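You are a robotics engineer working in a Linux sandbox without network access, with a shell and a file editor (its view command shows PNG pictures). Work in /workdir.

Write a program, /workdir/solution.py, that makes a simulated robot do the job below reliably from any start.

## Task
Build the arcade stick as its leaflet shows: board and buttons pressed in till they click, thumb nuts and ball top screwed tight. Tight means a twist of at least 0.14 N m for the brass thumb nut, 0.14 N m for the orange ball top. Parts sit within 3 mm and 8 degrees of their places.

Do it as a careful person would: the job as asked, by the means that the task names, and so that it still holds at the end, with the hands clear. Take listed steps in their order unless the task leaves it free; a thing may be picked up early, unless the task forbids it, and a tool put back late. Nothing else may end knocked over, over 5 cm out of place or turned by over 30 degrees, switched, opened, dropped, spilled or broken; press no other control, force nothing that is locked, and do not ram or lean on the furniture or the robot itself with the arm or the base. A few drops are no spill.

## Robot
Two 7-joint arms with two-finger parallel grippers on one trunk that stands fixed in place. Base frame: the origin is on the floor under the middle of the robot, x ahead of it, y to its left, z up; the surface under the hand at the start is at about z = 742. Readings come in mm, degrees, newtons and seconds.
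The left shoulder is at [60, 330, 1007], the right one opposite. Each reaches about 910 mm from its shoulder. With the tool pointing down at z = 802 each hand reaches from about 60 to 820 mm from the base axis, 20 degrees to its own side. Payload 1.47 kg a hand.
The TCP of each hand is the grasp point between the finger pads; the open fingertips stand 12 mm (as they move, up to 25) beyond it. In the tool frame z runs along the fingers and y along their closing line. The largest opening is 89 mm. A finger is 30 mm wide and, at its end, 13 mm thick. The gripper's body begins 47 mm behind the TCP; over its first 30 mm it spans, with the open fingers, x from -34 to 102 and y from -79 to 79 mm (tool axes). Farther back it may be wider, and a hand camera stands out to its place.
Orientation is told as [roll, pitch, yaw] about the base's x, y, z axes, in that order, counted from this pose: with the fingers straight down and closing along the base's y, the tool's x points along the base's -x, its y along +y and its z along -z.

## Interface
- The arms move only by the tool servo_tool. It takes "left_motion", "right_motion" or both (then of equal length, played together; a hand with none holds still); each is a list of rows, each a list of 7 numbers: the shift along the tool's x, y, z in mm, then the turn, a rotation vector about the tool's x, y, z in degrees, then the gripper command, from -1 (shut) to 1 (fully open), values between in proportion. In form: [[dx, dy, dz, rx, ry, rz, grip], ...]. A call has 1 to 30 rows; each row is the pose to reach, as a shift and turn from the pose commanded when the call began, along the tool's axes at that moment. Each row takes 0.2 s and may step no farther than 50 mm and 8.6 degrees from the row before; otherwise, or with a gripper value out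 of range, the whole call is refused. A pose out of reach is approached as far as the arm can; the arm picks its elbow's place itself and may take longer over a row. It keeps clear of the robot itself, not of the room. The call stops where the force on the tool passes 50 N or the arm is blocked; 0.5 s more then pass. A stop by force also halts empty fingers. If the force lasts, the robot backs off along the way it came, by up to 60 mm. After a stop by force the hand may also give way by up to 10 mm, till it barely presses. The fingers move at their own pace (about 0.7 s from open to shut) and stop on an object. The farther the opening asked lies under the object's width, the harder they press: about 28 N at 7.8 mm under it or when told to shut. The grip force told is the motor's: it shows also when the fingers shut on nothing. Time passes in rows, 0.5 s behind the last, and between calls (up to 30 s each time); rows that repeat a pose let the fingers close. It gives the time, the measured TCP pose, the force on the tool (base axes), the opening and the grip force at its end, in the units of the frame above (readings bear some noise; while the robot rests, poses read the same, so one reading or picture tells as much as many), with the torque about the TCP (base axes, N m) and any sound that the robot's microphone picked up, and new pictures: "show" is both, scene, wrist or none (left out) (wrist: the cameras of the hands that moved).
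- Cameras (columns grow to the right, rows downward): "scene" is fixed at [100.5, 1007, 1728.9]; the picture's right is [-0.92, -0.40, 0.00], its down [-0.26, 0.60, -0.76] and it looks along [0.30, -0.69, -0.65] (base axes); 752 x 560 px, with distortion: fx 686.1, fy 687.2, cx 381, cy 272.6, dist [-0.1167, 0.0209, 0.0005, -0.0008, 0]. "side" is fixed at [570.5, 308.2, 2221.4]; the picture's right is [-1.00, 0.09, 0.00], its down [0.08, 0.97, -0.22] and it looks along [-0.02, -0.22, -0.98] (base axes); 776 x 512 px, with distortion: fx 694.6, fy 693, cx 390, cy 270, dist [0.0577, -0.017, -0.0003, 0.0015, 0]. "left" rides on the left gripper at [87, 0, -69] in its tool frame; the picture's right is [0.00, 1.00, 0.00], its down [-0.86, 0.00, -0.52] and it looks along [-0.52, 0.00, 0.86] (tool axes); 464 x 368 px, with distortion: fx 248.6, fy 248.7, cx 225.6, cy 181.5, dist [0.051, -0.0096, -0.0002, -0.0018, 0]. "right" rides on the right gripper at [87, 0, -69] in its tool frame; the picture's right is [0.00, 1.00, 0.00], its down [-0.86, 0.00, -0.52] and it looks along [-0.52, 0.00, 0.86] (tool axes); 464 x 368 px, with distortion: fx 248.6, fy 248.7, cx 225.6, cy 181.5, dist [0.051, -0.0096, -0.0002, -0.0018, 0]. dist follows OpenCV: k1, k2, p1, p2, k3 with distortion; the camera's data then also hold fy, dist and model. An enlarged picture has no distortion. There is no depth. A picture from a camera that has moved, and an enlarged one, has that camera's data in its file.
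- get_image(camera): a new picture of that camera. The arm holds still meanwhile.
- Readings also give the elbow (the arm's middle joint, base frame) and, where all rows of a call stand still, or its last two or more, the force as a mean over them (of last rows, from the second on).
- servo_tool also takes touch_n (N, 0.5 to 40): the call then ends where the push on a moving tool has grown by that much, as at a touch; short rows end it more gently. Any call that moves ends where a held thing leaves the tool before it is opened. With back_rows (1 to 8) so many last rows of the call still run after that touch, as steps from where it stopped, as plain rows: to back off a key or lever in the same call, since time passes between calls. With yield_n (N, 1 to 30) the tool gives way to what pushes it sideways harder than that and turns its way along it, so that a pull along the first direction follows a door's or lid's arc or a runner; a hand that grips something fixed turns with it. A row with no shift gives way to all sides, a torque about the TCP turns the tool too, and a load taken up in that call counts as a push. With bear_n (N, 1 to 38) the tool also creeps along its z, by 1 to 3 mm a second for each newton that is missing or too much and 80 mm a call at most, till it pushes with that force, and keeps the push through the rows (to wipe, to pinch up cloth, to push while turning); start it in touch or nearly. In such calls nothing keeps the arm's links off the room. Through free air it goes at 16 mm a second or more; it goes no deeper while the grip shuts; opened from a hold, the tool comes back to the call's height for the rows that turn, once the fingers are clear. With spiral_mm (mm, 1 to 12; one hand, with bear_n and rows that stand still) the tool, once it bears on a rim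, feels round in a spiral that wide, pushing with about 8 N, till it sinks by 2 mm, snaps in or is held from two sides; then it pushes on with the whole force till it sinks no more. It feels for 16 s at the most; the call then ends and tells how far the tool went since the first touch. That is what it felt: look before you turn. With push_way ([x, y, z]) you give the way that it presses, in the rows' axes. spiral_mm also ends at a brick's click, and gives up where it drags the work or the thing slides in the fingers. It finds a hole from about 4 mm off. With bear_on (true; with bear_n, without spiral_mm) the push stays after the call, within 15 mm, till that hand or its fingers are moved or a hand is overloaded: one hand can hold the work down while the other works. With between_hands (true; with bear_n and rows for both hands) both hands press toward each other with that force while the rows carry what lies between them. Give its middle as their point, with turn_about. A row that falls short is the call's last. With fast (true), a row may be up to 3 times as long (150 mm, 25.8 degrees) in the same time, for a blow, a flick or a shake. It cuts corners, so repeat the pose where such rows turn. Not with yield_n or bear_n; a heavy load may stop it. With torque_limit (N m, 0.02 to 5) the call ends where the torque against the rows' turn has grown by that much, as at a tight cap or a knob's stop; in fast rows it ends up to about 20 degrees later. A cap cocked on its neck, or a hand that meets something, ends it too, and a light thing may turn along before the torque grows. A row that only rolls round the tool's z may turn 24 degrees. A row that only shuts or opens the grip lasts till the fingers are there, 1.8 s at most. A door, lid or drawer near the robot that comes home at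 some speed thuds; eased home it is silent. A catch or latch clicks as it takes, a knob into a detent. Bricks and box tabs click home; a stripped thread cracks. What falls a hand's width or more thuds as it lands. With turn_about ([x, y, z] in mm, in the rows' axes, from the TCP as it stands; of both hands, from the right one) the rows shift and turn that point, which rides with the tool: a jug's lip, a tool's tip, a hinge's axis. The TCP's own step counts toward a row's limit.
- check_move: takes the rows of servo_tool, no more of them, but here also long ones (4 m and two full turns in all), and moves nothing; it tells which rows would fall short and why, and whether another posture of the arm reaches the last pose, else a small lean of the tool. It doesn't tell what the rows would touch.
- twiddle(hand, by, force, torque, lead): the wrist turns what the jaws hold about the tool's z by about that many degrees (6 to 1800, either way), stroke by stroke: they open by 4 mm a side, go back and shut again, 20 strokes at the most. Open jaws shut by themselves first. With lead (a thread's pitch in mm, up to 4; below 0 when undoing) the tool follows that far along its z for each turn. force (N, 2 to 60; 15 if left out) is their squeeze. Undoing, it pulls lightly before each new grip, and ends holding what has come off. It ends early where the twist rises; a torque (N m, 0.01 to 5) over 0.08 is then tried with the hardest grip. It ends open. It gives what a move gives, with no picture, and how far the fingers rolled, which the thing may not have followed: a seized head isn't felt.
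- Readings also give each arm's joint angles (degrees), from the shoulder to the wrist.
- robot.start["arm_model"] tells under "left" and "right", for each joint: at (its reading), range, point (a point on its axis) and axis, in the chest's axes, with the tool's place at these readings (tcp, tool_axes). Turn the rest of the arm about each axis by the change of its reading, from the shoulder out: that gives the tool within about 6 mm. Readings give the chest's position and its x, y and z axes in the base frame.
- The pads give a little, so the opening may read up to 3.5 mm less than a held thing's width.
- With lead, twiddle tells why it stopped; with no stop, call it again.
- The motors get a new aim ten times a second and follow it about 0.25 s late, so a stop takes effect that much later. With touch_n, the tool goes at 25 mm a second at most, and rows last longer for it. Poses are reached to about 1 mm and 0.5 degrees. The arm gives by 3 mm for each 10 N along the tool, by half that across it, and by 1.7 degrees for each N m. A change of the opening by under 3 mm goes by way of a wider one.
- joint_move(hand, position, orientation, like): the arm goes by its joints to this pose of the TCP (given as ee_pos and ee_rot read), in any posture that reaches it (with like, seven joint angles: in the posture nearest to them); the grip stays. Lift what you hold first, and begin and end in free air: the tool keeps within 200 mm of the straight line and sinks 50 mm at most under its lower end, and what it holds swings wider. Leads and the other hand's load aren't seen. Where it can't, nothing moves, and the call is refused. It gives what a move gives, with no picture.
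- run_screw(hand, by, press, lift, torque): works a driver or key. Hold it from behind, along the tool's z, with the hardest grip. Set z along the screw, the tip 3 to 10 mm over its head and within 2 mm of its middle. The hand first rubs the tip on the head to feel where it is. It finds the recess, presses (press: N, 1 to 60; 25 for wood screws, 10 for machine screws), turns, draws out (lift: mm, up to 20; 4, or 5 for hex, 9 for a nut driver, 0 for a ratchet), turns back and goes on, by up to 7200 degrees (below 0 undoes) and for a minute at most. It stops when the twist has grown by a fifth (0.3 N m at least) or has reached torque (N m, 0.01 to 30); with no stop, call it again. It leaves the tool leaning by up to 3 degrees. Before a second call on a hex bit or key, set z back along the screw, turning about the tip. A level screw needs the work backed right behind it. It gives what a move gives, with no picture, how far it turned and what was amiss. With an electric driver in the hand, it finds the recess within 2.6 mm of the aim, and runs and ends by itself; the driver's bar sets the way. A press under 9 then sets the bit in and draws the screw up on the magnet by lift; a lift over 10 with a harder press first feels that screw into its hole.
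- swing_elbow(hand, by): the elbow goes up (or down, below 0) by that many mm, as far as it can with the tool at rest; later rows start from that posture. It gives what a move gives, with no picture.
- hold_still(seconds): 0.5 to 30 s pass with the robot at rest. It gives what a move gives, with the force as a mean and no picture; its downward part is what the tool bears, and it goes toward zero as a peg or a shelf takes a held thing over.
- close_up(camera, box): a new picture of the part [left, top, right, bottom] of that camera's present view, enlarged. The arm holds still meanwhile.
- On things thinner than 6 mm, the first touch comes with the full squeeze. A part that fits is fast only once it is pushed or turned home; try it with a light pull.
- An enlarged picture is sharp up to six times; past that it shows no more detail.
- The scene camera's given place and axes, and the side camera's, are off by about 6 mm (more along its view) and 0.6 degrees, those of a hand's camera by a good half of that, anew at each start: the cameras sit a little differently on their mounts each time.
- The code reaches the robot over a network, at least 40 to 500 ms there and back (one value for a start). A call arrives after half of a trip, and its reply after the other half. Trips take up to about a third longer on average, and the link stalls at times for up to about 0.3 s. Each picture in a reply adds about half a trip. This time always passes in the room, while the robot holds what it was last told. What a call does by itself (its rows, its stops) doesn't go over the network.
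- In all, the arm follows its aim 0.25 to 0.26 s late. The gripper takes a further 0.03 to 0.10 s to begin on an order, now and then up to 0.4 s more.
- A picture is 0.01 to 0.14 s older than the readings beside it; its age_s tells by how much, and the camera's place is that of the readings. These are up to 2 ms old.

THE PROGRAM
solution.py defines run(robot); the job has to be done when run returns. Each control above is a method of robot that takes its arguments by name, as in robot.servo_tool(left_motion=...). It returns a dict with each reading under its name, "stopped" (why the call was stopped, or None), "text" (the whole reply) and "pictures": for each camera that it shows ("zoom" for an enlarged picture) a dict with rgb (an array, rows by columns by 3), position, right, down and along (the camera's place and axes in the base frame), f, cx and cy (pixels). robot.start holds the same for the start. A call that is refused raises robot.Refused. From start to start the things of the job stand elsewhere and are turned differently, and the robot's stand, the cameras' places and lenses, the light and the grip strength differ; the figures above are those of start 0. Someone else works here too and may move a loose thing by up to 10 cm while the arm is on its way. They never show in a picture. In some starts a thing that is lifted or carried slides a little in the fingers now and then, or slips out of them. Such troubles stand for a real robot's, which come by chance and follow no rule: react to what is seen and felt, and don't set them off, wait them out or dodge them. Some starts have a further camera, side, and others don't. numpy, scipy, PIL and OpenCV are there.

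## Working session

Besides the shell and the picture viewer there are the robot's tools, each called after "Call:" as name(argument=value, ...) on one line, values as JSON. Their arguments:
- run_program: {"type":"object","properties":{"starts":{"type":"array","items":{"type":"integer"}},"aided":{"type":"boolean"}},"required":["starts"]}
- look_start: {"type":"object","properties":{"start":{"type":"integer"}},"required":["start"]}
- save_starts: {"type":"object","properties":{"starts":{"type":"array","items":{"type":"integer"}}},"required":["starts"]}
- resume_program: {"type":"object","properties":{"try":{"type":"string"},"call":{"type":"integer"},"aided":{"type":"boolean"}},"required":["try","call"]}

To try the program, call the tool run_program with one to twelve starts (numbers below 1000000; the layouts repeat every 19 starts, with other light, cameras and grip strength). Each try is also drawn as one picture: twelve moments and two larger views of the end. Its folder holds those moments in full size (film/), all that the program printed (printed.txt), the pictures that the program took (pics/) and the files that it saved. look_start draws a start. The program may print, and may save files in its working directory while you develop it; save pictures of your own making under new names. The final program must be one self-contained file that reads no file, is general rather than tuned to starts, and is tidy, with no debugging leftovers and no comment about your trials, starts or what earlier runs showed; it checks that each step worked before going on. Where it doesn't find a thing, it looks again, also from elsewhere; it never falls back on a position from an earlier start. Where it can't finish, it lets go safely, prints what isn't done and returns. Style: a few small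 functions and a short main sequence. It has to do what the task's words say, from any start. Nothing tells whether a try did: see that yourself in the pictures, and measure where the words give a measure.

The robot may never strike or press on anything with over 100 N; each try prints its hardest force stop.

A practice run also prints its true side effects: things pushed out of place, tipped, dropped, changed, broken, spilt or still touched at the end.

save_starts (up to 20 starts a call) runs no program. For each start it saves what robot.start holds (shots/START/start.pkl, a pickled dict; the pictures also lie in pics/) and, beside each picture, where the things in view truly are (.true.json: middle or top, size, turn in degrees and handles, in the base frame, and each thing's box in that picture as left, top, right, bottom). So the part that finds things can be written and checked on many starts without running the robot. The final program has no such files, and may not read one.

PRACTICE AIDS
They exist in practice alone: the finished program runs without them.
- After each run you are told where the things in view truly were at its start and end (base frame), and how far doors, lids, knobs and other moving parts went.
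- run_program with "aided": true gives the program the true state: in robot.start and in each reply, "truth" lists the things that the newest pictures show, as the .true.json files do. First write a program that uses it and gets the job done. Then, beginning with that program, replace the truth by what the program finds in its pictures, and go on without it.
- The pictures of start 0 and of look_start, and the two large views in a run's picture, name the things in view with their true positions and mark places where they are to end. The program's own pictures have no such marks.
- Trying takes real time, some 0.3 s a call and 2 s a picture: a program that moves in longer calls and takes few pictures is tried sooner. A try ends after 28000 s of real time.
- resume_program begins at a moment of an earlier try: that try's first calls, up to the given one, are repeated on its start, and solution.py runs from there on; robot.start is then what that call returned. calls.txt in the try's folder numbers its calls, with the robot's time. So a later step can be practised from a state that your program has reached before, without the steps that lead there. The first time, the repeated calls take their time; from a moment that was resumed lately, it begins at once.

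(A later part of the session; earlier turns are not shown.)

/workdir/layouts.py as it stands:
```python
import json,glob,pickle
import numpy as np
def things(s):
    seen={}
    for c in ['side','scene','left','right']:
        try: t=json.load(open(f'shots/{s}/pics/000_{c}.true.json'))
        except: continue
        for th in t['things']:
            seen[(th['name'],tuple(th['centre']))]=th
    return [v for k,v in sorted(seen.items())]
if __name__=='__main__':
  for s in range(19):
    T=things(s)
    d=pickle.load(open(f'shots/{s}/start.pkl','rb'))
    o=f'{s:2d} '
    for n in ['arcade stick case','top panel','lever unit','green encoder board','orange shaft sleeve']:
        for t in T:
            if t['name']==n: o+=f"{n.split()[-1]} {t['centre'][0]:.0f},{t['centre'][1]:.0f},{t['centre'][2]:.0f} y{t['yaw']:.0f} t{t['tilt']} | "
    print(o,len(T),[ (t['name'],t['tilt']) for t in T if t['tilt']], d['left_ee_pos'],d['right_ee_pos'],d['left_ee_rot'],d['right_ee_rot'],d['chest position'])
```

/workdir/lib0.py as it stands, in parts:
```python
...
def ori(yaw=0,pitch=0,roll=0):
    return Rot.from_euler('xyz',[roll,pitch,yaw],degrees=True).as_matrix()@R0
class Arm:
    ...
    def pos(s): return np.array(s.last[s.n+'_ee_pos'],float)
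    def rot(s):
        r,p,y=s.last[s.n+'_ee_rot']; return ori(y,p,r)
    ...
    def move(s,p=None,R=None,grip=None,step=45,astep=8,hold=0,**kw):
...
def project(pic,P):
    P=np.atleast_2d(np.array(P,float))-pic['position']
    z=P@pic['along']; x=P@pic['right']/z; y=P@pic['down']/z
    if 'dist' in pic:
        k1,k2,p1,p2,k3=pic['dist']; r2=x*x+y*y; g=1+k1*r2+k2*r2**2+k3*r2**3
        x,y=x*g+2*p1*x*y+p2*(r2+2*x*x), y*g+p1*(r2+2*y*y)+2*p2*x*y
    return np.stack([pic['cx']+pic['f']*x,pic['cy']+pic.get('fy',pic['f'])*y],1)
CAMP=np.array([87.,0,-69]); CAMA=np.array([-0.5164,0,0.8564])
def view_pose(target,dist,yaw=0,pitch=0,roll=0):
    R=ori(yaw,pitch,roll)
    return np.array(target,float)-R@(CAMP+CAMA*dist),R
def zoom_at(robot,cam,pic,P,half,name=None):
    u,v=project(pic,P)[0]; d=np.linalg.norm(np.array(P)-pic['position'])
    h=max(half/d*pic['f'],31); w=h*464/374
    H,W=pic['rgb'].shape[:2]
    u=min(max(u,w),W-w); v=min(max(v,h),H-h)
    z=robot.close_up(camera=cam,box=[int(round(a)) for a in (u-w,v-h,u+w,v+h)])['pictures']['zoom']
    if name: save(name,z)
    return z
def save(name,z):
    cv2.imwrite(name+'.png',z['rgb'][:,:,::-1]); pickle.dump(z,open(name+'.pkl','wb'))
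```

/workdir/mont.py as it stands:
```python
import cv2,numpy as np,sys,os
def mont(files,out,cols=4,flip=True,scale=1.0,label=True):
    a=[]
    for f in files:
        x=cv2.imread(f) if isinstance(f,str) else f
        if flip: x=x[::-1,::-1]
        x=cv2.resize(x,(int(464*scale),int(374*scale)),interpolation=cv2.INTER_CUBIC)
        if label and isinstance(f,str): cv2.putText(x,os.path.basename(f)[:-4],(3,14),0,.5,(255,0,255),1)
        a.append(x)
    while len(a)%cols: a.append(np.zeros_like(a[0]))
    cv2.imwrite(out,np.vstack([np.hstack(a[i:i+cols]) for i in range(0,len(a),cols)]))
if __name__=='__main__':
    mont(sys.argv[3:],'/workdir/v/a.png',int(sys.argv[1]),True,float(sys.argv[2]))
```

Call:
run_program(starts=[0])

```text
start 0: the program ran to its end; ended at 56 s after 50 calls; force stops 0; side effects: none; picture: runs/004_start0/film.png
truly, at the start (base frame, mm): arcade stick case middle [375.0, -163.0, 775.0], turned -90.0 degrees; lever unit middle [523.0, -57.0, 783.0], turned -90.0 degrees; top panel middle [380.0, 115.0, 763.0], turned -90.0 degrees; orange shaft sleeve middle [458.0, 290.0, 757.0], turned 15.0 degrees; black dust washer middle [575.0, 148.0, 763.0], turned 90.0 degrees; green encoder board middle [567.0, 62.0, 766.0], turned -90.0 degrees; brass thumb nut middle [665.0, 253.0, 748.0], turned 161.0 degrees; brass thumb nut middle [531.0, 306.0, 750.0], turned 68.0 degrees; brass thumb nut middle [400.0, 278.0, 748.0], turned -171.0 degrees; brass thumb nut middle [671.0, 324.0, 748.0], turned -62.0 degrees; red arcade button middle [718.0, -419.0, 759.0], turned 163.0 degrees; red arcade button middle [583.0, -352.0, 759.0], turned -109.0 degrees; yellow arcade button middle [598.0, -104.0, 759.0], turned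 165.0 degrees; yellow arcade button middle [517.0, -363.0, 759.0], turned 47.0 degrees; green arcade button middle [555.0, -185.0, 759.0], turned 87.0 degrees; green arcade button middle [624.0, -281.0, 759.0], turned -156.0 degrees
truly, at the end (base frame, mm): arcade stick case middle [375.0, -163.0, 775.0], turned -90.0 degrees; lever unit middle [523.0, -57.0, 783.0], turned -90.0 degrees; top panel middle [380.0, 115.0, 763.0], turned -90.0 degrees; orange shaft sleeve middle [458.0, 290.0, 757.0], turned 15.0 degrees; black dust washer middle [575.0, 148.0, 763.0], turned 90.0 degrees; green encoder board middle [567.0, 62.0, 766.0], turned -90.0 degrees; brass thumb nut middle [665.0, 253.0, 748.0], turned 161.0 degrees; brass thumb nut middle [531.0, 306.0, 750.0], turned 68.0 degrees; brass thumb nut middle [400.0, 278.0, 748.0], turned -171.0 degrees; brass thumb nut middle [671.0, 324.0, 748.0], turned -62.0 degrees; red arcade button middle [718.0, -419.0, 759.0], turned 163.0 degrees; red arcade button middle [583.0, -352.0, 759.0], turned -109.0 degrees; yellow arcade button middle [598.0, -104.0, 759.0], turned 165.0 degrees; yellow arcade button middle [517.0, -363.0, 759.0], turned 47.0 degrees; green arcade button middle [555.0, -185.0, 759.0], turned 87.0 degrees; green arcade button middle [624.0, -281.0, 759.0], turned -156.0 degrees
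a_board [593.  62. 885.]
b_board [449.  62. 869.]
c_washer [457. 148. 869.]
d_lever [388. -57. 902.]
e_lever [543. -57. 979.]
f_button [ 501. -104.  887.]
g_nut [623. 253. 843.]
h_nut [515. 306. 852.]
i_sleeve [442. 290. 859.]
j_ball [544. 385. 862.]
k_panel [398. 115. 962.]
l_panel [239. 115. 905.]
m_case [ 393. -163.  974.]
n_case [ 333. -215.  895.]
o_case [333. -85. 895.]
p_case [ 386. -281.  903.]
```

```bash
cd /workdir; d=$(ls -d runs/* | tail -1); python3 mont.py 4 1.05 $d/?_*.png
```

```text
(no output)
```

View /workdir/v/a.png

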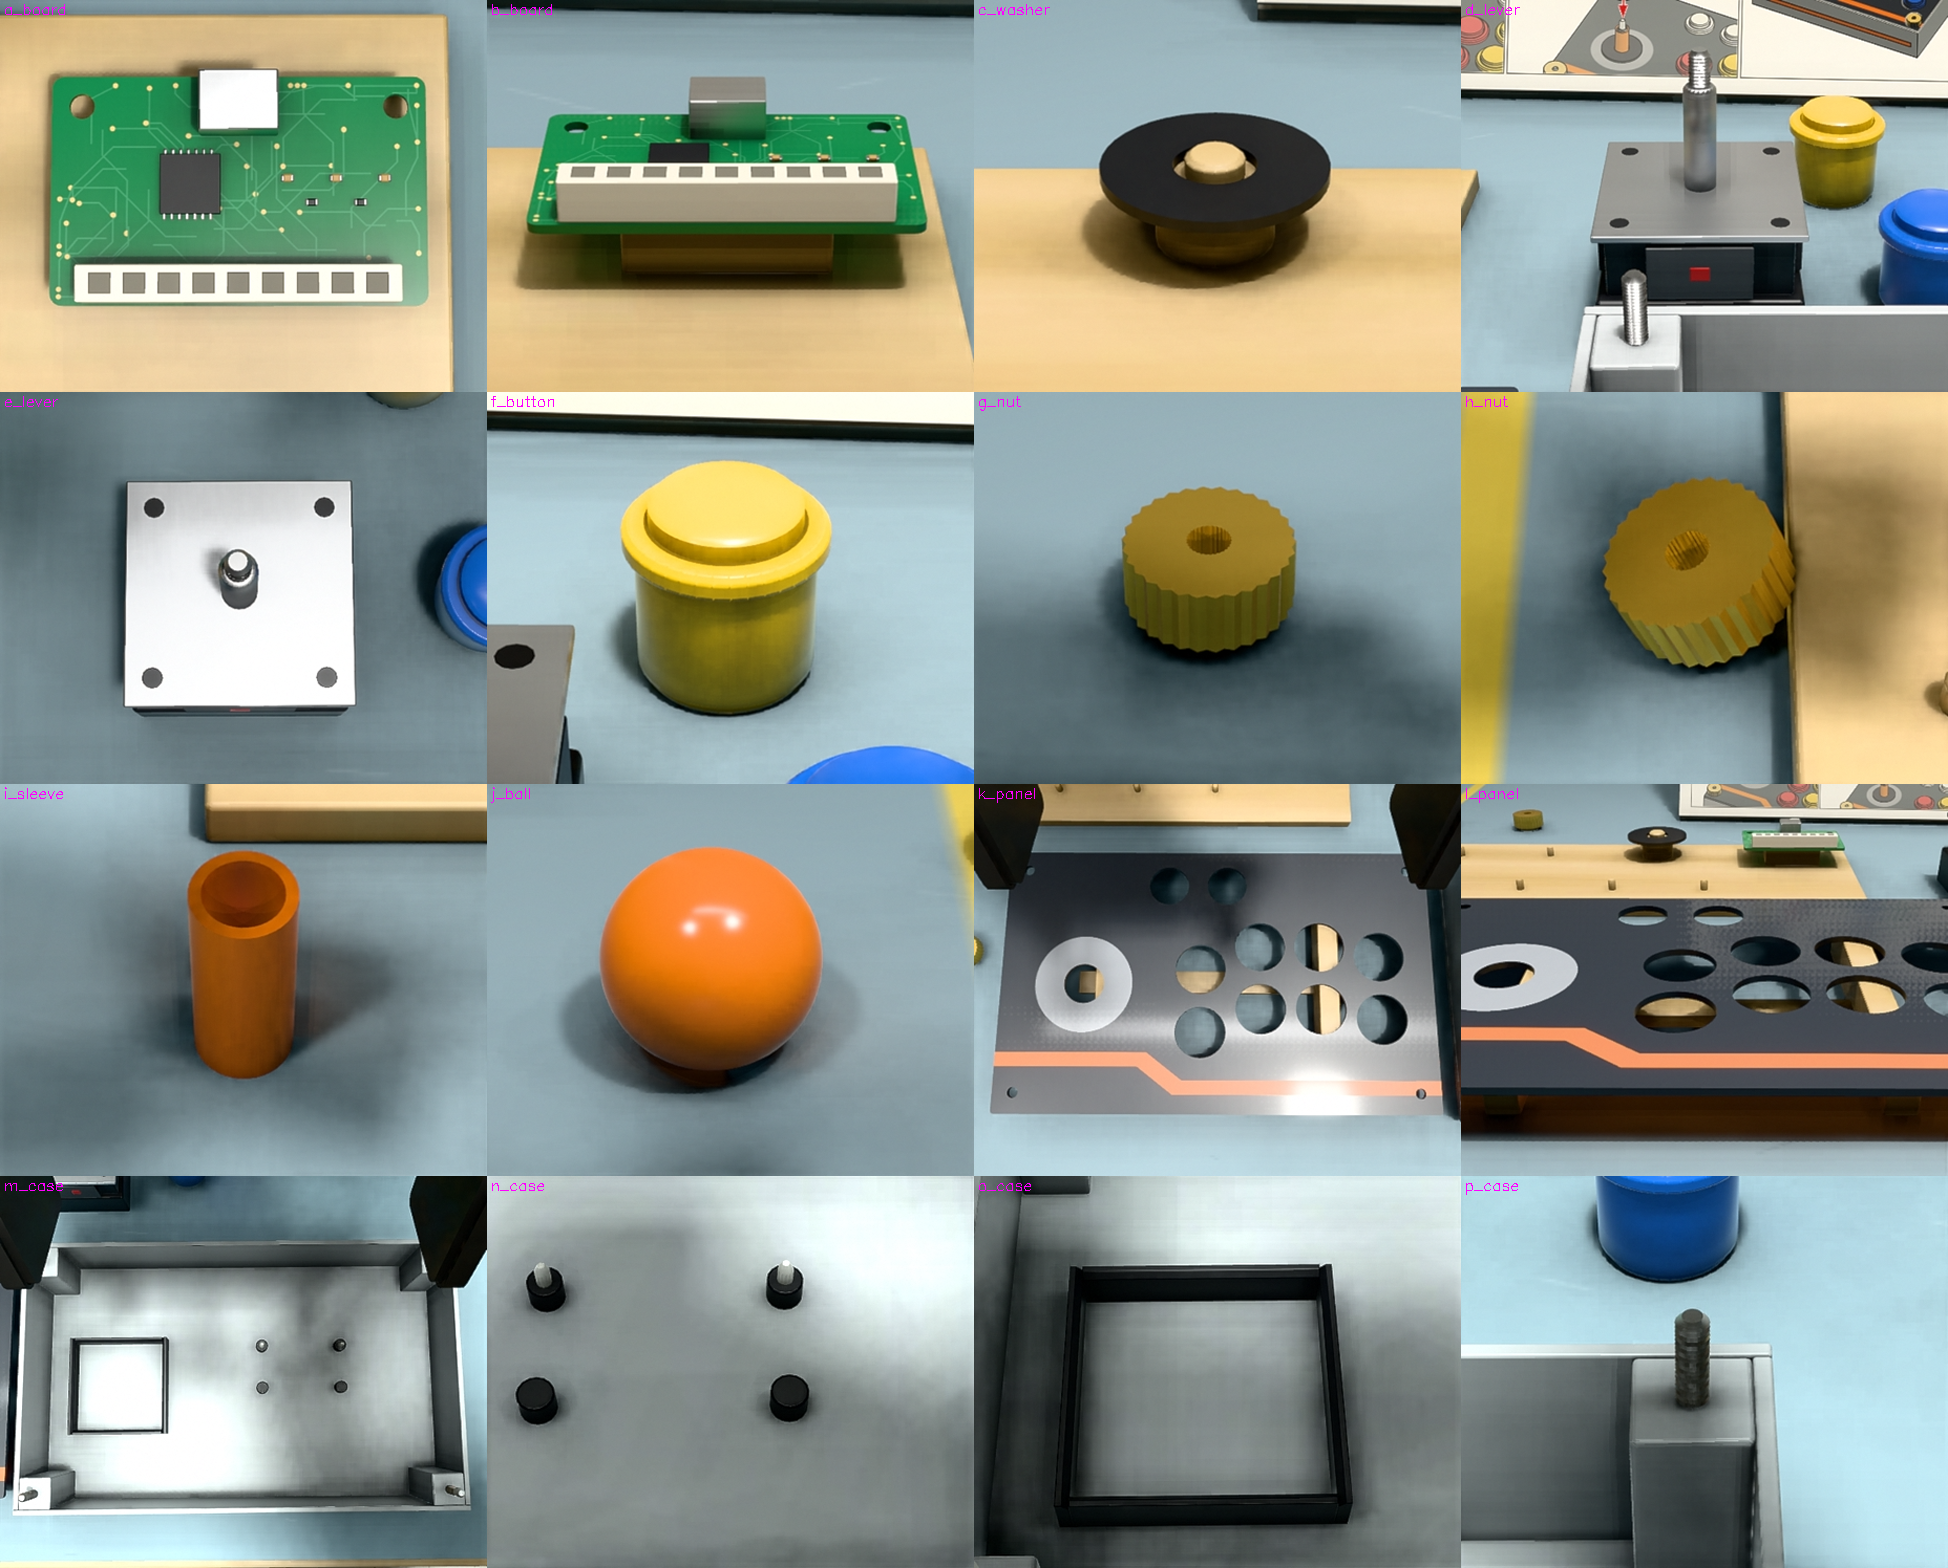

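```bash
cd /workdir
cat > solution.py <<'E'
exec(open('/workdir/lib0.py').read())
import time
def run(robot):
    L=Arm(robot,'left'); R=Arm(robot,'right')
    r=R.move([400,-400,1050])
    def shot(A,name,P,half,dist=220,yaw=0,pitch=0,roll=0):
        p,Q=view_pose(P,dist,yaw,pitch,roll)
        r=A.move(p,Q,hold=1)
        pic=dict(robot.start['pictures'][A.n]); T=A.rot()
        pic.update(position=A.pos()+T@CAMP,right=T[:,1],along=T@CAMA,down=T@np.array([-.8564,0,-.5164]))
        z=zoom_at(robot,A.n,pic,P,half)
        z['ee']=(A.pos(),A.rot(),p,Q,r[A.n+'_joint angles'])
        save(name,z)
    t=time.time()
    P=[380,115,765]
    for i,(d,y,pt) in enumerate([(300,0,25),(330,0,0),(300,60,20),(300,120,5),(300,180,25),(260,180,0),(380,90,31)]):
        shot(L,f'pL{i}',P,125,d,y,pt)
    shot(L,'cL0',[375,-163,775],125,330,0,20)
    L.move([400,350,1050],ori())
    for i,(d,y,pt) in enumerate([(300,0,25),(300,-90,5),(300,-180,20)]):
        shot(R,f'pR{i}',P,125,d,y,pt)
    for i,(d,y,pt) in enumerate([(300,-180,20),(300,-90,10),(330,0,0),(300,0,28)]):
        shot(R,f'cR{i}',[375,-163,775],125,d,y,pt)
    # fingers of the right hand from the left camera
    R.move([450,-60,980],ori(0))
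    shot(L,'fing0',[450,-60,985],45,260,-90+360*0+30,-45)
    R.move([450,-60,980],ori(-60))
    shot(L,'fing1',[450,-60,985],60,260,-60,-45)
    R.move(grip=-1,hold=4)
    shot(L,'fing2',[450,-60,985],45,260,-60,-45)
    R.move([450,-60,980],ori(30))
    shot(L,'fing3',[450,-60,985],45,260,-60,-45)
    save('own',robot.get_image(camera='right')['pictures']['right'])
    print(R.last['text'])
    print(time.time()-t)
E
```

```text
(no output)
```

Call:
run_program(starts=[0])

```text
start 0: the program ran to its end; ended at 75 s after 45 calls; force stops 0; side effects: none; picture: runs/005_start0/film.png
truly, at the start (base frame, mm): arcade stick case middle [375.0, -163.0, 775.0], turned -90.0 degrees; lever unit middle [523.0, -57.0, 783.0], turned -90.0 degrees; top panel middle [380.0, 115.0, 763.0], turned -90.0 degrees; orange shaft sleeve middle [458.0, 290.0, 757.0], turned 15.0 degrees; black dust washer middle [575.0, 148.0, 763.0], turned 90.0 degrees; green encoder board middle [567.0, 62.0, 766.0], turned -90.0 degrees; brass thumb nut middle [665.0, 253.0, 748.0], turned 161.0 degrees; brass thumb nut middle [531.0, 306.0, 750.0], turned 68.0 degrees; brass thumb nut middle [400.0, 278.0, 748.0], turned -171.0 degrees; brass thumb nut middle [671.0, 324.0, 748.0], turned -62.0 degrees; red arcade button middle [718.0, -419.0, 759.0], turned 163.0 degrees; red arcade button middle [583.0, -352.0, 759.0], turned -109.0 degrees; yellow arcade button middle [598.0, -104.0, 759.0], turned 165.0 degrees; yellow arcade button middle [517.0, -363.0, 759.0], turned 47.0 degrees; green arcade button middle [555.0, -185.0, 759.0], turned 87.0 degrees; green arcade button middle [624.0, -281.0, 759.0], turned -156.0 degrees
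truly, at the end (base frame, mm): arcade stick case middle [375.0, -163.0, 775.0], turned -90.0 degrees; lever unit middle [523.0, -57.0, 783.0], turned -90.0 degrees; top panel middle [380.0, 115.0, 763.0], turned -90.0 degrees; orange shaft sleeve middle [458.0, 290.0, 757.0], turned 15.0 degrees; black dust washer middle [575.0, 148.0, 763.0], turned 90.0 degrees; green encoder board middle [567.0, 62.0, 766.0], turned -90.0 degrees; brass thumb nut middle [665.0, 253.0, 748.0], turned 161.0 degrees; brass thumb nut middle [531.0, 306.0, 750.0], turned 68.0 degrees; brass thumb nut middle [400.0, 278.0, 748.0], turned -171.0 degrees; brass thumb nut middle [671.0, 324.0, 748.0], turned -62.0 degrees; red arcade button middle [718.0, -419.0, 759.0], turned 163.0 degrees; red arcade button middle [583.0, -352.0, 759.0], turned -109.0 degrees; yellow arcade button middle [598.0, -104.0, 759.0], turned 165.0 degrees; yellow arcade button middle [517.0, -363.0, 759.0], turned 47.0 degrees; green arcade button middle [555.0, -185.0, 759.0], turned 87.0 degrees; green arcade button middle [624.0, -281.0, 759.0], turned -156.0 degrees
t: 72.6
left_ee_pos: [379.2, 63.5, 1059.6]
left_ee_rot: [0.3, -45.1, -60.1]
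left_force: [-0.3, -0.6, -1.0]
left_ft_torque: [0.03, 0.0, -0.01]
left_opening: 88.8
left_grip_force: 0.0
left_joint angles: [90.3, -61.3, -50.5, 151.0, -53.0, 37.0, -166.5]
left_elbow: [101.1, 574.3, 1178.5]
right_ee_pos: [450.1, -59.8, 980.3]
right_ee_rot: [-0.2, 0.1, 30.2]
right_force: [-0.3, 0.0, -0.4]
right_ft_torque: [0.0, 0.02, 0.04]
right_opening: 0.3
right_grip_force: 23.3
right_joint angles: [148.2, -77.2, -65.6, 107.7, -69.5, 108.6, -128.1]
right_elbow: [324.0, -439.0, 1093.2]
right joints allow a turn about the tool's z of: [350.0, -50.0]
chest position: [0.0, -0.0, 1007.1]
chest axes: [[1.0, 0.0, 0.0], [0.0, 1.0, -0.0001], [0.0, 0.0001, 1.0]]
102.90231680870056
```

```bash
cd /workdir; d=$(ls -d runs/* | tail -1); python3 mont.py 5 0.8 $d/p[LR]*.png $d/c[LR]*.png $d/fing*.png $d/own.png
```

```text
(no output)
```

View /workdir/v/a.png

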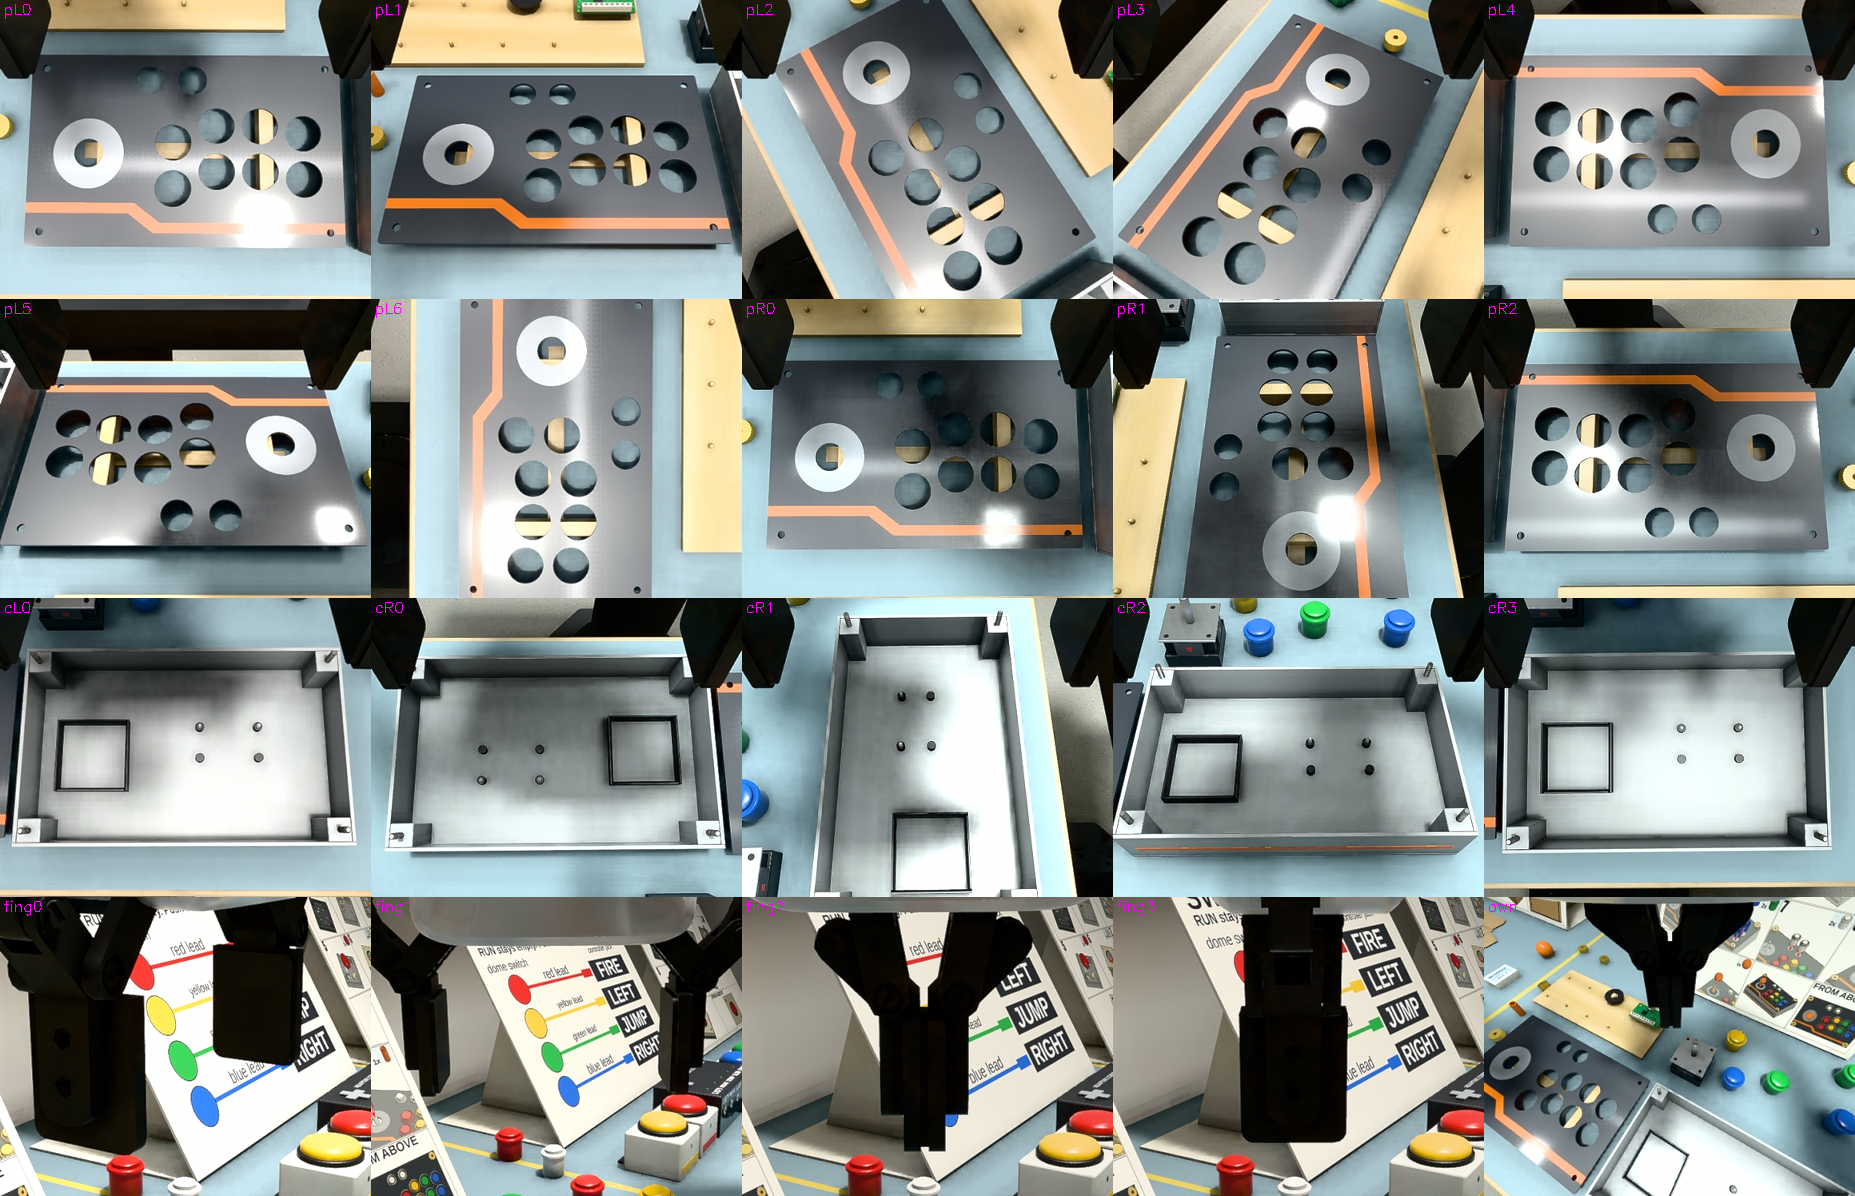

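```bash
cd /workdir; cat > geo.py <<'E'
import numpy as np, cv2, pickle
from scipy.spatial.transform import Rotation as Rot
exec(open('/workdir/lib0.py').read())
def load(d,n): return pickle.load(open(f'/workdir/runs/{d}/{n}.pkl','rb'))
def rectify(pic,c,yaw,z,w,h,s):
    a=np.radians(yaw); ex=np.array([np.cos(a),np.sin(a),0]); ey=np.array([-np.sin(a),np.cos(a),0])
    u,v=np.meshgrid((np.arange(int(w*s))+.5)/s-w/2,h/2-(np.arange(int(h*s))+.5)/s)
    P=np.array([c[0],c[1],z])+u[...,None]*ex+v[...,None]*ey
    m=project(pic,P.reshape(-1,3)).reshape(*u.shape,2).astype(np.float32)
    return cv2.remap(pic['rgb'],m[...,0],m[...,1],cv2.INTER_CUBIC)
def grid(im,w,h,s,step=10):
    im=im.copy(); o=im.copy()
    for x in np.arange(-(w//2//step)*step,w/2,step):
        u=int((x+w/2)*s); cv2.line(o,(u,0),(u,im.shape[0]),(0,255,0),1); cv2.putText(im,str(int(x)),(u-8,10),0,.33,(255,0,255),1)
    for y in np.arange(-(h//2//step)*step,h/2,step):
        v=int((h/2-y)*s); cv2.line(o,(0,v),(im.shape[1],v),(0,255,0),1); cv2.putText(im,str(int(y)),(0,v+3),0,.33,(255,0,255),1)
    return cv2.addWeighted(im,.75,o,.25,0)
E
python3 -c "
from geo import *
for n in ['pL0','pL1','pL2','pL3','pL4','pL5','pL6','pR0','pR1','pR2','cR0','cR1']:
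    z=load('005_start0',n); p,T,pc,Q,j=z['ee']
    C=np.array([z['right'],z['down'],z['along']]).T
    print(n,(T.T@(z['position']-p)).round(2),(T.T@z['along']).round(4),(T.T@z['right']).round(4),'cmd err',(p-pc).round(1),Rot.from_matrix(T@Q.T).as_rotvec(degrees=True).round(2),j)
z=load('005_start0','pL1')
a=grid(rectify(z,(380,115),-90,765,280,180,4),280,180,4)
z=load('005_start0','cR3')
b=grid(rectify(z,(375,-163),-90,752,280,180,4),280,180,4)
cv2.imwrite('v/a.png',np.vstack([a,b])[...,::-1])
"
```

```text
pL0 [ 87.43   0.27 -70.12] [-0.5168 -0.0025  0.8561] [-0.0018  1.      0.0018] cmd err [ 0.  -1.5 -0.9] [-0.   0.   0.2] [39.9, 5.5, -14.3, 110.2, 11.9, 87.4, -157.4]
pL1 [ 86.8   0.2 -70.4] [-0.516  -0.0021  0.8565] [-0.0017  1.      0.0014] cmd err [ 2.1 -1.6 -0.4] [0. 0. 0.] [44.4, -29.7, -1.9, 142.7, -1.0, 67.0, -136.9]
pL2 [ 87.36   0.64 -70.04] [-0.5158 -0.0019  0.8567] [-0.0035  1.     -0.    ] cmd err [ 0.4 -0.1 -0.2] [ 0.09  0.16 -0.17] [34.1, -14.5, -10.3, 133.6, 19.3, 64.3, -104.9]
pL3 [ 8.676e+01  1.000e-02 -7.027e+01] [-5.159e-01  3.000e-04  8.566e-01] [-7.e-04  1.e+00 -9.e-04] cmd err [-0.5 -0.8  0.4] [-0.14  0.04  0.09] [28.2, -9.9, 7.5, 130.2, 4.2, 55.0, -26.4]
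pL4 [ 86.79   0.69 -70.42] [-5.183e-01  1.000e-04  8.552e-01] [-0.0014  1.     -0.001 ] cmd err [ 1.6  0.4 -0. ] [ 0.09 -0.   -0.06] [16.3, -35.6, 25.6, 154.3, -2.0, 39.1, 41.4]
pL5 [ 85.98   0.2  -70.65] [-5.168e-01  5.000e-04  8.561e-01] [-9.0e-04  1.0e+00 -1.2e-03] cmd err [ 1.4  0.8 -2.6] [0.  0.1 0. ] [12.2, -4.9, 17.7, 130.9, 1.9, 53.8, 28.7]
pL6 [ 86.91  -0.28 -69.69] [-0.5166  0.0012  0.8562] [-1.0e-04  1.0e+00 -1.5e-03] cmd err [ 0.3  0.1 -0.4] [ 0.   -0.17  0.2 ] [31.0, -31.6, -15.7, 139.4, 23.9, 63.5, -82.4]
pR0 [ 86.02  -0.62 -68.59] [-5.17e-01 -5.00e-04  8.56e-01] [-1.3e-03  1.0e+00 -1.0e-04] cmd err [-0.4 -0.9  0.6] [-0.09  0.1   0.04] [57.6, 34.4, -19.0, 71.1, 26.4, 96.1, -142.0]
pR1 [ 86.     0.44 -68.57] [-0.5181 -0.001   0.8553] [-1.3e-03  1.0e+00  3.0e-04] cmd err [-0.3 -0.1  0.7] [-0.  -0.   0.1] [86.2, 24.4, -36.6, 92.4, 19.1, 64.8, -45.2]
pR2 [ 87.     0.48 -68.68] [-0.5181  0.0022  0.8553] [ 9.e-04  1.e+00 -2.e-03] cmd err [-0.5 -0.1 -0.4] [ 0.09 -0.1  -0.07] [121.2, 17.4, -66.3, 112.4, -1.2, 49.3, 58.2]
cR0 [ 87.17   0.88 -69.16] [-0.5179  0.0015  0.8555] [-0.0024  1.     -0.0032] cmd err [ 0.1  1.6 -0.3] [ 0.09 -0.1   0.13] [92.4, -54.5, -46.1, 148.4, -56.5, 72.2, 74.7]
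cR1 [ 86.05   0.49 -69.08] [-0.5187 -0.0017  0.855 ] [-2.9e-03  1.0e+00  1.0e-04] cmd err [-1.3 -0.6 -0.7] [ 0.1  -0.1  -0.12] [113.8, -70.7, -60.8, 135.4, -53.4, 85.2, -14.0]
```

View /workdir/v/a.png

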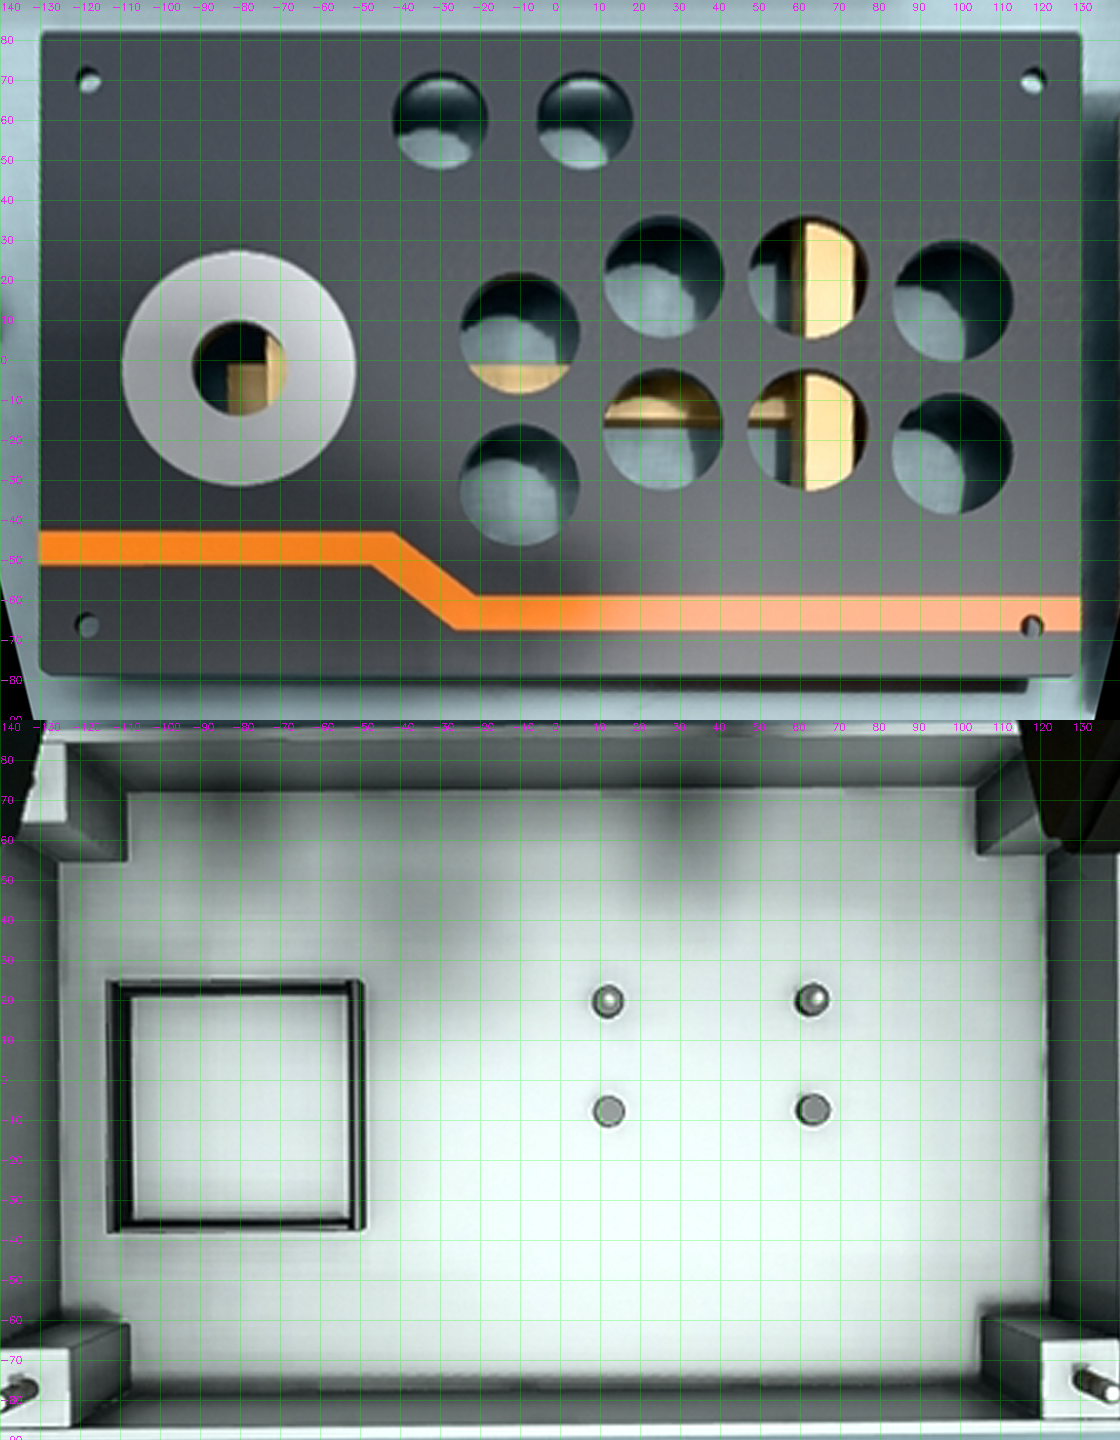

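```bash
cd /workdir; cat >> geo.py <<'E'
from scipy.optimize import least_squares
def circle(c,r,n=24,a0=0,a1=360):
    a=np.radians(a0+(np.arange(n)+.5)*(a1-a0)/n); z=0*a
    return np.c_[np.array(c,float)+r*np.c_[np.cos(a),np.sin(a),z],-np.sin(a),np.cos(a),z]
def seg(p,q,step=4):
    p,q=np.array(p,float),np.array(q,float); L=np.linalg.norm(q-p); n=max(2,int(L/step))
    t=((np.arange(n)+.5)/n)[:,None]
    return np.c_[p+t*(q-p),np.tile((q-p)/L,(n,1))]
def poly(pts,z,step=4,closed=True):
    pts=[(*p,z) for p in pts]
    return np.vstack([seg(a,b,step) for a,b in zip(pts,pts[1:]+pts[:1] if closed else pts[1:])])
def place(E,R,t): return np.c_[E[:,:3]@R.T+t,E[:,3:]@R.T]
def rz(a): return Rot.from_euler('z',a,degrees=True).as_matrix()
def find_edges(pic,E,reach):
    uv=project(pic,E[:,:3]); t=project(pic,E[:,:3]+.1*E[:,3:])-uv; t/=np.linalg.norm(t,axis=1)[:,None]; n=np.c_[t[:,1],-t[:,0]]
    s=np.arange(-reach-1,reach+1.01,.5)
    img=pic['rgb'].astype(np.float32); prof=0
    for k in (-1,0,1):
        m=(uv[:,None]+s[None,:,None]*n[:,None]+k*t[:,None]).astype(np.float32)
        prof=prof+cv2.remap(img,m[...,0],m[...,1],cv2.INTER_LINEAR)/3
    g=np.linalg.norm(prof[:,2:]-prof[:,:-2],axis=2); s=s[1:-1]
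    w=g*np.exp(-.5*(s/reach)**2); k=w[:,1:-1].argmax(1)+1; i=np.arange(len(k))
    a,b,c=g[i,k-1],g[i,k],g[i,k+1]
    off=s[k]+.5*np.clip((a-c)/np.minimum(2*(a-2*b+c),-1e-6),-1,1)
    H,W=img.shape[:2]
    ok=(b>8)&(b>=a)&(b>=c)&(uv[:,0]>reach+2)&(uv[:,0]<W-reach-3)&(uv[:,1]>reach+2)&(uv[:,1]<H-reach-3)
    return uv+off[:,None]*n,n,ok
def fixcam(pic,e):
    C=np.array([pic['right'],pic['down'],pic['along']]).T
    C=Rot.from_matrix(C).as_matrix()
    q=dict(pic); q['position']=pic['position']+C@e[:3]; C=C@Rot.from_rotvec(e[3:],degrees=True).as_matrix()
    q['right'],q['down'],q['along']=C.T
    return q
def fit(fun,x,reaches=(8,5,3,2),prior=None,scale=.5):
    # fun(x)-> list of (pic,edges)
    x=np.array(x,float)
    for reach in reaches:
        obs=[find_edges(p,E,reach) for p,E in fun(x)]
        def res(x):
            r=[((project(p,E[:,:3])-q)*n).sum(1)[ok] for (p,E),(q,n,ok) in zip(fun(x),obs)]
            if prior is not None: r.append(prior(x))
            return np.concatenate(r)
        sol=least_squares(res,x,loss='cauchy',f_scale=max(scale,reach/5),max_nfev=8,diff_step=None); x=sol.x
    return x,sol.fun
def draw(pic,E,s=2):
    im=cv2.resize(pic['rgb'],None,fx=s,fy=s,interpolation=cv2.INTER_CUBIC)
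    for u,v in project(pic,E[:,:3]):
        if abs(u)<3000 and abs(v)<3000: cv2.circle(im,(int(((u+.5)*s-.5)*16),int(((v+.5)*s-.5)*16)),14,(255,0,255),-1,cv2.LINE_AA,4)
    return im[...,::-1]
E
cat > t1.py <<'E'
from geo import *
np.set_printoptions(suppress=True,linewidth=160,precision=2)
H=np.array([(-118,68,3.3),(118,68,3.3),(118,-68,3.3),(-118,-68,3.3),(-80,-4,12),(-80,-4,29),(-10,5,15),(-10,-33,15),(26,19,15),(26,-19,15),(62,19,15),(62,-19,15),(98,13,15),(98,-25,15),(-30,58,12),(6,58,12)],float)
S=np.array([-44.5,-41.5,-21,-60.5,-53,-47,-26,-69])
def model(H,S):
    return np.vstack([circle((x,y,0),r,int(max(10,r*2))) for x,y,r in H]+[poly([(-130,S[0]),(S[1],S[0]),(S[2],S[3]),(130,S[3])],0,3,False),poly([(-130,S[4]),(S[5],S[4]),(S[6],S[7]),(130,S[7])],0,3,False),poly([(-130,-80),(130,-80),(130,80),(-130,80)],0,8)])
names=['pL%d'%i for i in range(7)]+['pR%d'%i for i in range(3)]
pics=[load('005_start0',n) for n in names]
E=place(model(H,S),rz(-90),[380,115,765])
es=[]
for n,p in zip(names,pics):
    x,r=fit(lambda x:[(fixcam(p,x),E)],np.zeros(6),(10,7,5,3,2)); es.append(x); print(n,x,len(r),np.median(abs(r)))
fp=[fixcam(p,e) for p,e in zip(pics,es)]
for k in range(len(H)):
    x,r=fit(lambda x:[(p,place(circle((x[0],x[1],0),x[2],30),rz(-90),[380,115,765])) for p in fp],H[k],(2,2)); print(H[k],x,np.median(abs(r)))
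def stripe(S): return place(np.vstack([np.vstack([seg((a[0],a[1],0),(b[0],b[1],0),abs(a[0]-b[0])/20.5+1e-3*0 if a[1]==b[1] else np.hypot(a[0]-b[0],a[1]-b[1])/10.5) for a,b in zip(P,P[1:])]) for P in ([(-130,S[0]),(S[1],S[0]),(S[2],S[3]),(130,S[3])],[(-130,S[4]),(S[5],S[4]),(S[6],S[7]),(130,S[7])])]),rz(-90),[380,115,765])
x,r=fit(lambda x:[(p,stripe(x)) for p in fp],S,(2,2)); print(x,np.median(abs(r)))
E=model(H,x)
def fun(x): 
    F=place(E,rz(x[3]),x[:3])
    return [(fixcam(p,x[4:10] if n[1]=='L' else x[10:16]),F) for n,p in zip(names,pics)]
x,r=fit(fun,np.r_[380,115,765,-90,np.zeros(12)],(10,7,5,3,2)); print(x,np.median(abs(r)))
for n,(p,F) in zip(names,fun(x)):
    y,r=fit(lambda y:[(p,place(E,rz(y[3]),y[:3]))],x[:4],(3,2)); print(n,y-x[:4],np.median(abs(r)))
E
python3 t1.py
```

```text
pL0 [-1.16  0.19  0.25  0.2   0.22 -0.1 ] 595 0.1717528031399351
pL1 [-1.11 -0.23 -0.11  0.22  0.18 -0.05] 601 0.09381140944150433
pL2 [-1.33 -0.21 -0.02  0.13  0.09 -0.12] 572 0.13318468262067085
pL3 [-0.36 -0.49  0.08  0.15 -0.12 -0.16] 605 0.09510194871242522
pL4 [-0.8  -0.27  0.16  0.34 -0.04 -0.1 ] 619 0.09665448202877187
pL5 [-1.11 -0.69 -0.15  0.29  0.06 -0.11] 590 0.13532493726195194
pL6 [ 0.88  0.83  0.03  0.31 -0.24 -0.11] 578 0.13175782063450267
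pR0 [-1.02  1.15 -6.71 -0.23 -0.1   0.18] 614 0.160537969416155
pR1 [-2.68  0.75 -6.61 -0.24  0.03  0.23] 586 0.11772628303954319
pR2 [-2.08  2.62 -6.31 -0.05 -0.21  0.17] 628 0.15173491634098643
[-118.    68.     3.3] [-117.85   67.83    2.84] 0.3046888712025637
[118.   68.    3.3] [118.09  67.98   2.96] 0.13276148768296453
[118.  -68.    3.3] [117.96 -67.99   2.89] 0.08012375135112947
[-118.   -68.     3.3] [-117.91  -67.92    2.98] 0.09779798014701531
[-80.  -4.  12.] [-79.9   -3.91  11.82] 0.08722601097691796
[-80.  -4.  29.] [-80.04  -4.04  29.11] 0.06691237656462322
[-10.   5.  15.] [-9.97  5.08 15.02] 0.14705292225870112
[-10. -33.  15.] [-10.03 -32.87  15.02] 0.08045658471168023
[26. 19. 15.] [25.99 19.03 14.99] 0.08430748333693519
[ 26. -19.  15.] [ 25.97 -18.93  14.99] 0.09273319306268907
[62. 19. 15.] [62.01 18.99 14.99] 0.13204317488949616
[ 62. -19.  15.] [ 61.97 -18.94  14.97] 0.12900062954213062
[98. 13. 15.] [97.94 13.02 14.97] 0.08736207962710191
[ 98. -25.  15.] [ 97.94 -24.95  14.96] 0.07698189598722878
[-30.  58.  12.] [-30.    58.02  12.05] 0.10435417663379097
[ 6. 58. 12.] [ 6.   58.   12.04] 0.08981108178354574
[-44.61 -41.47 -20.67 -60.62 -53.01 -46.69 -25.85 -69.03] 0.07408056873490088
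[379.64 114.49 765.62 -90.01  -0.67  -0.39  -0.48   0.19   0.03  -0.09  -2.82   2.02  -7.47  -0.16  -0.     0.23] 0.2825891628032414
pL0 [-0.26 -0.03 -0.   -0.02] 0.15481876421209195
pL1 [ 0.19  0.04 -0.3   0.04] 0.12413368857905815
pL2 [-0.22  0.18 -0.3  -0.04] 0.11789249234774064
pL3 [ 0.07 -0.06 -0.25 -0.02] 0.10744903903374727
pL4 [-0.21 -0.01  0.11  0.  ] 0.10344043079185783
pL5 [-0.08  0.19  0.15 -0.03] 0.15005973491240118
pL6 [ 0.05  0.11 -0.14 -0.01] 0.1361077502348152
pR0 [ 0.82 -0.7   0.19 -0.03] 0.15201373531215615
pR1 [0.09 0.06 0.39 0.  ] 0.10746067804701244
pR2 [ 0.55  0.02  0.59 -0.06] 0.13347103539543875
```

```bash
cd /workdir; cat > solution.py <<'E'
exec(open('/workdir/lib0.py').read())
import time
def run(robot):
    L=Arm(robot,'left'); R=Arm(robot,'right')
    T0=time.time()
    tr={t['name']:t for t in robot.start['truth']['things']} if isinstance(robot.start['truth'],dict) else {t['name']:t for t in robot.start['truth']}
    r=R.move([400,-400,1050])
    log=open('log.txt','w')
    def shot(A,name,P,half,dist=220,yaw=0,pitch=0,roll=0):
        p,Q=view_pose(P,dist,yaw,pitch,roll)
        t0=time.time()
        r=A.move(p,Q,hold=0); s=[(A.pos()-p).round(1).tolist()]
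        t1=time.time()
        for k in range(2):
            A.last=robot.hold_still(seconds=0.5); s.append((A.pos()-p).round(1).tolist())
        t2=time.time()
        pic=dict(robot.start['pictures'][A.n]); T=A.rot()
        pic.update(position=A.pos()+T@CAMP,right=T[:,1],along=T@CAMA,down=T@np.array([-.8564,0,-.5164]))
        z=zoom_at(robot,A.n,pic,P,half)
        t3=time.time()
        z['ee']=(A.pos(),A.rot(),p,Q,r[A.n+'_joint angles'])
        print(name,s,(T.T@(z['position']-A.pos())).round(1),'t',r['t'],np.round([t1-t0,t2-t1,t3-t2],2),file=log)
        save(name,z)
    P=tr['top panel']['centre']
    for i,(d,y,pt) in enumerate([(300,0,25),(330,0,0),(300,90,10),(300,180,25),(260,180,0)]):
        shot(L,f'pL{i}',P,125,d,y,pt)
    L.move([400,400,1050],ori())
    for i,(d,y,pt) in enumerate([(300,0,25),(330,0,0),(300,-90,10),(300,-180,25),(260,-180,0)]):
        shot(R,f'pR{i}',P,125,d,y,pt)
    print(robot.close_up(camera='left',box=[0,0,464,368]).keys(), file=log)
    print(T0%10000,time.time()-T0)
E
```

```text
(no output)
```

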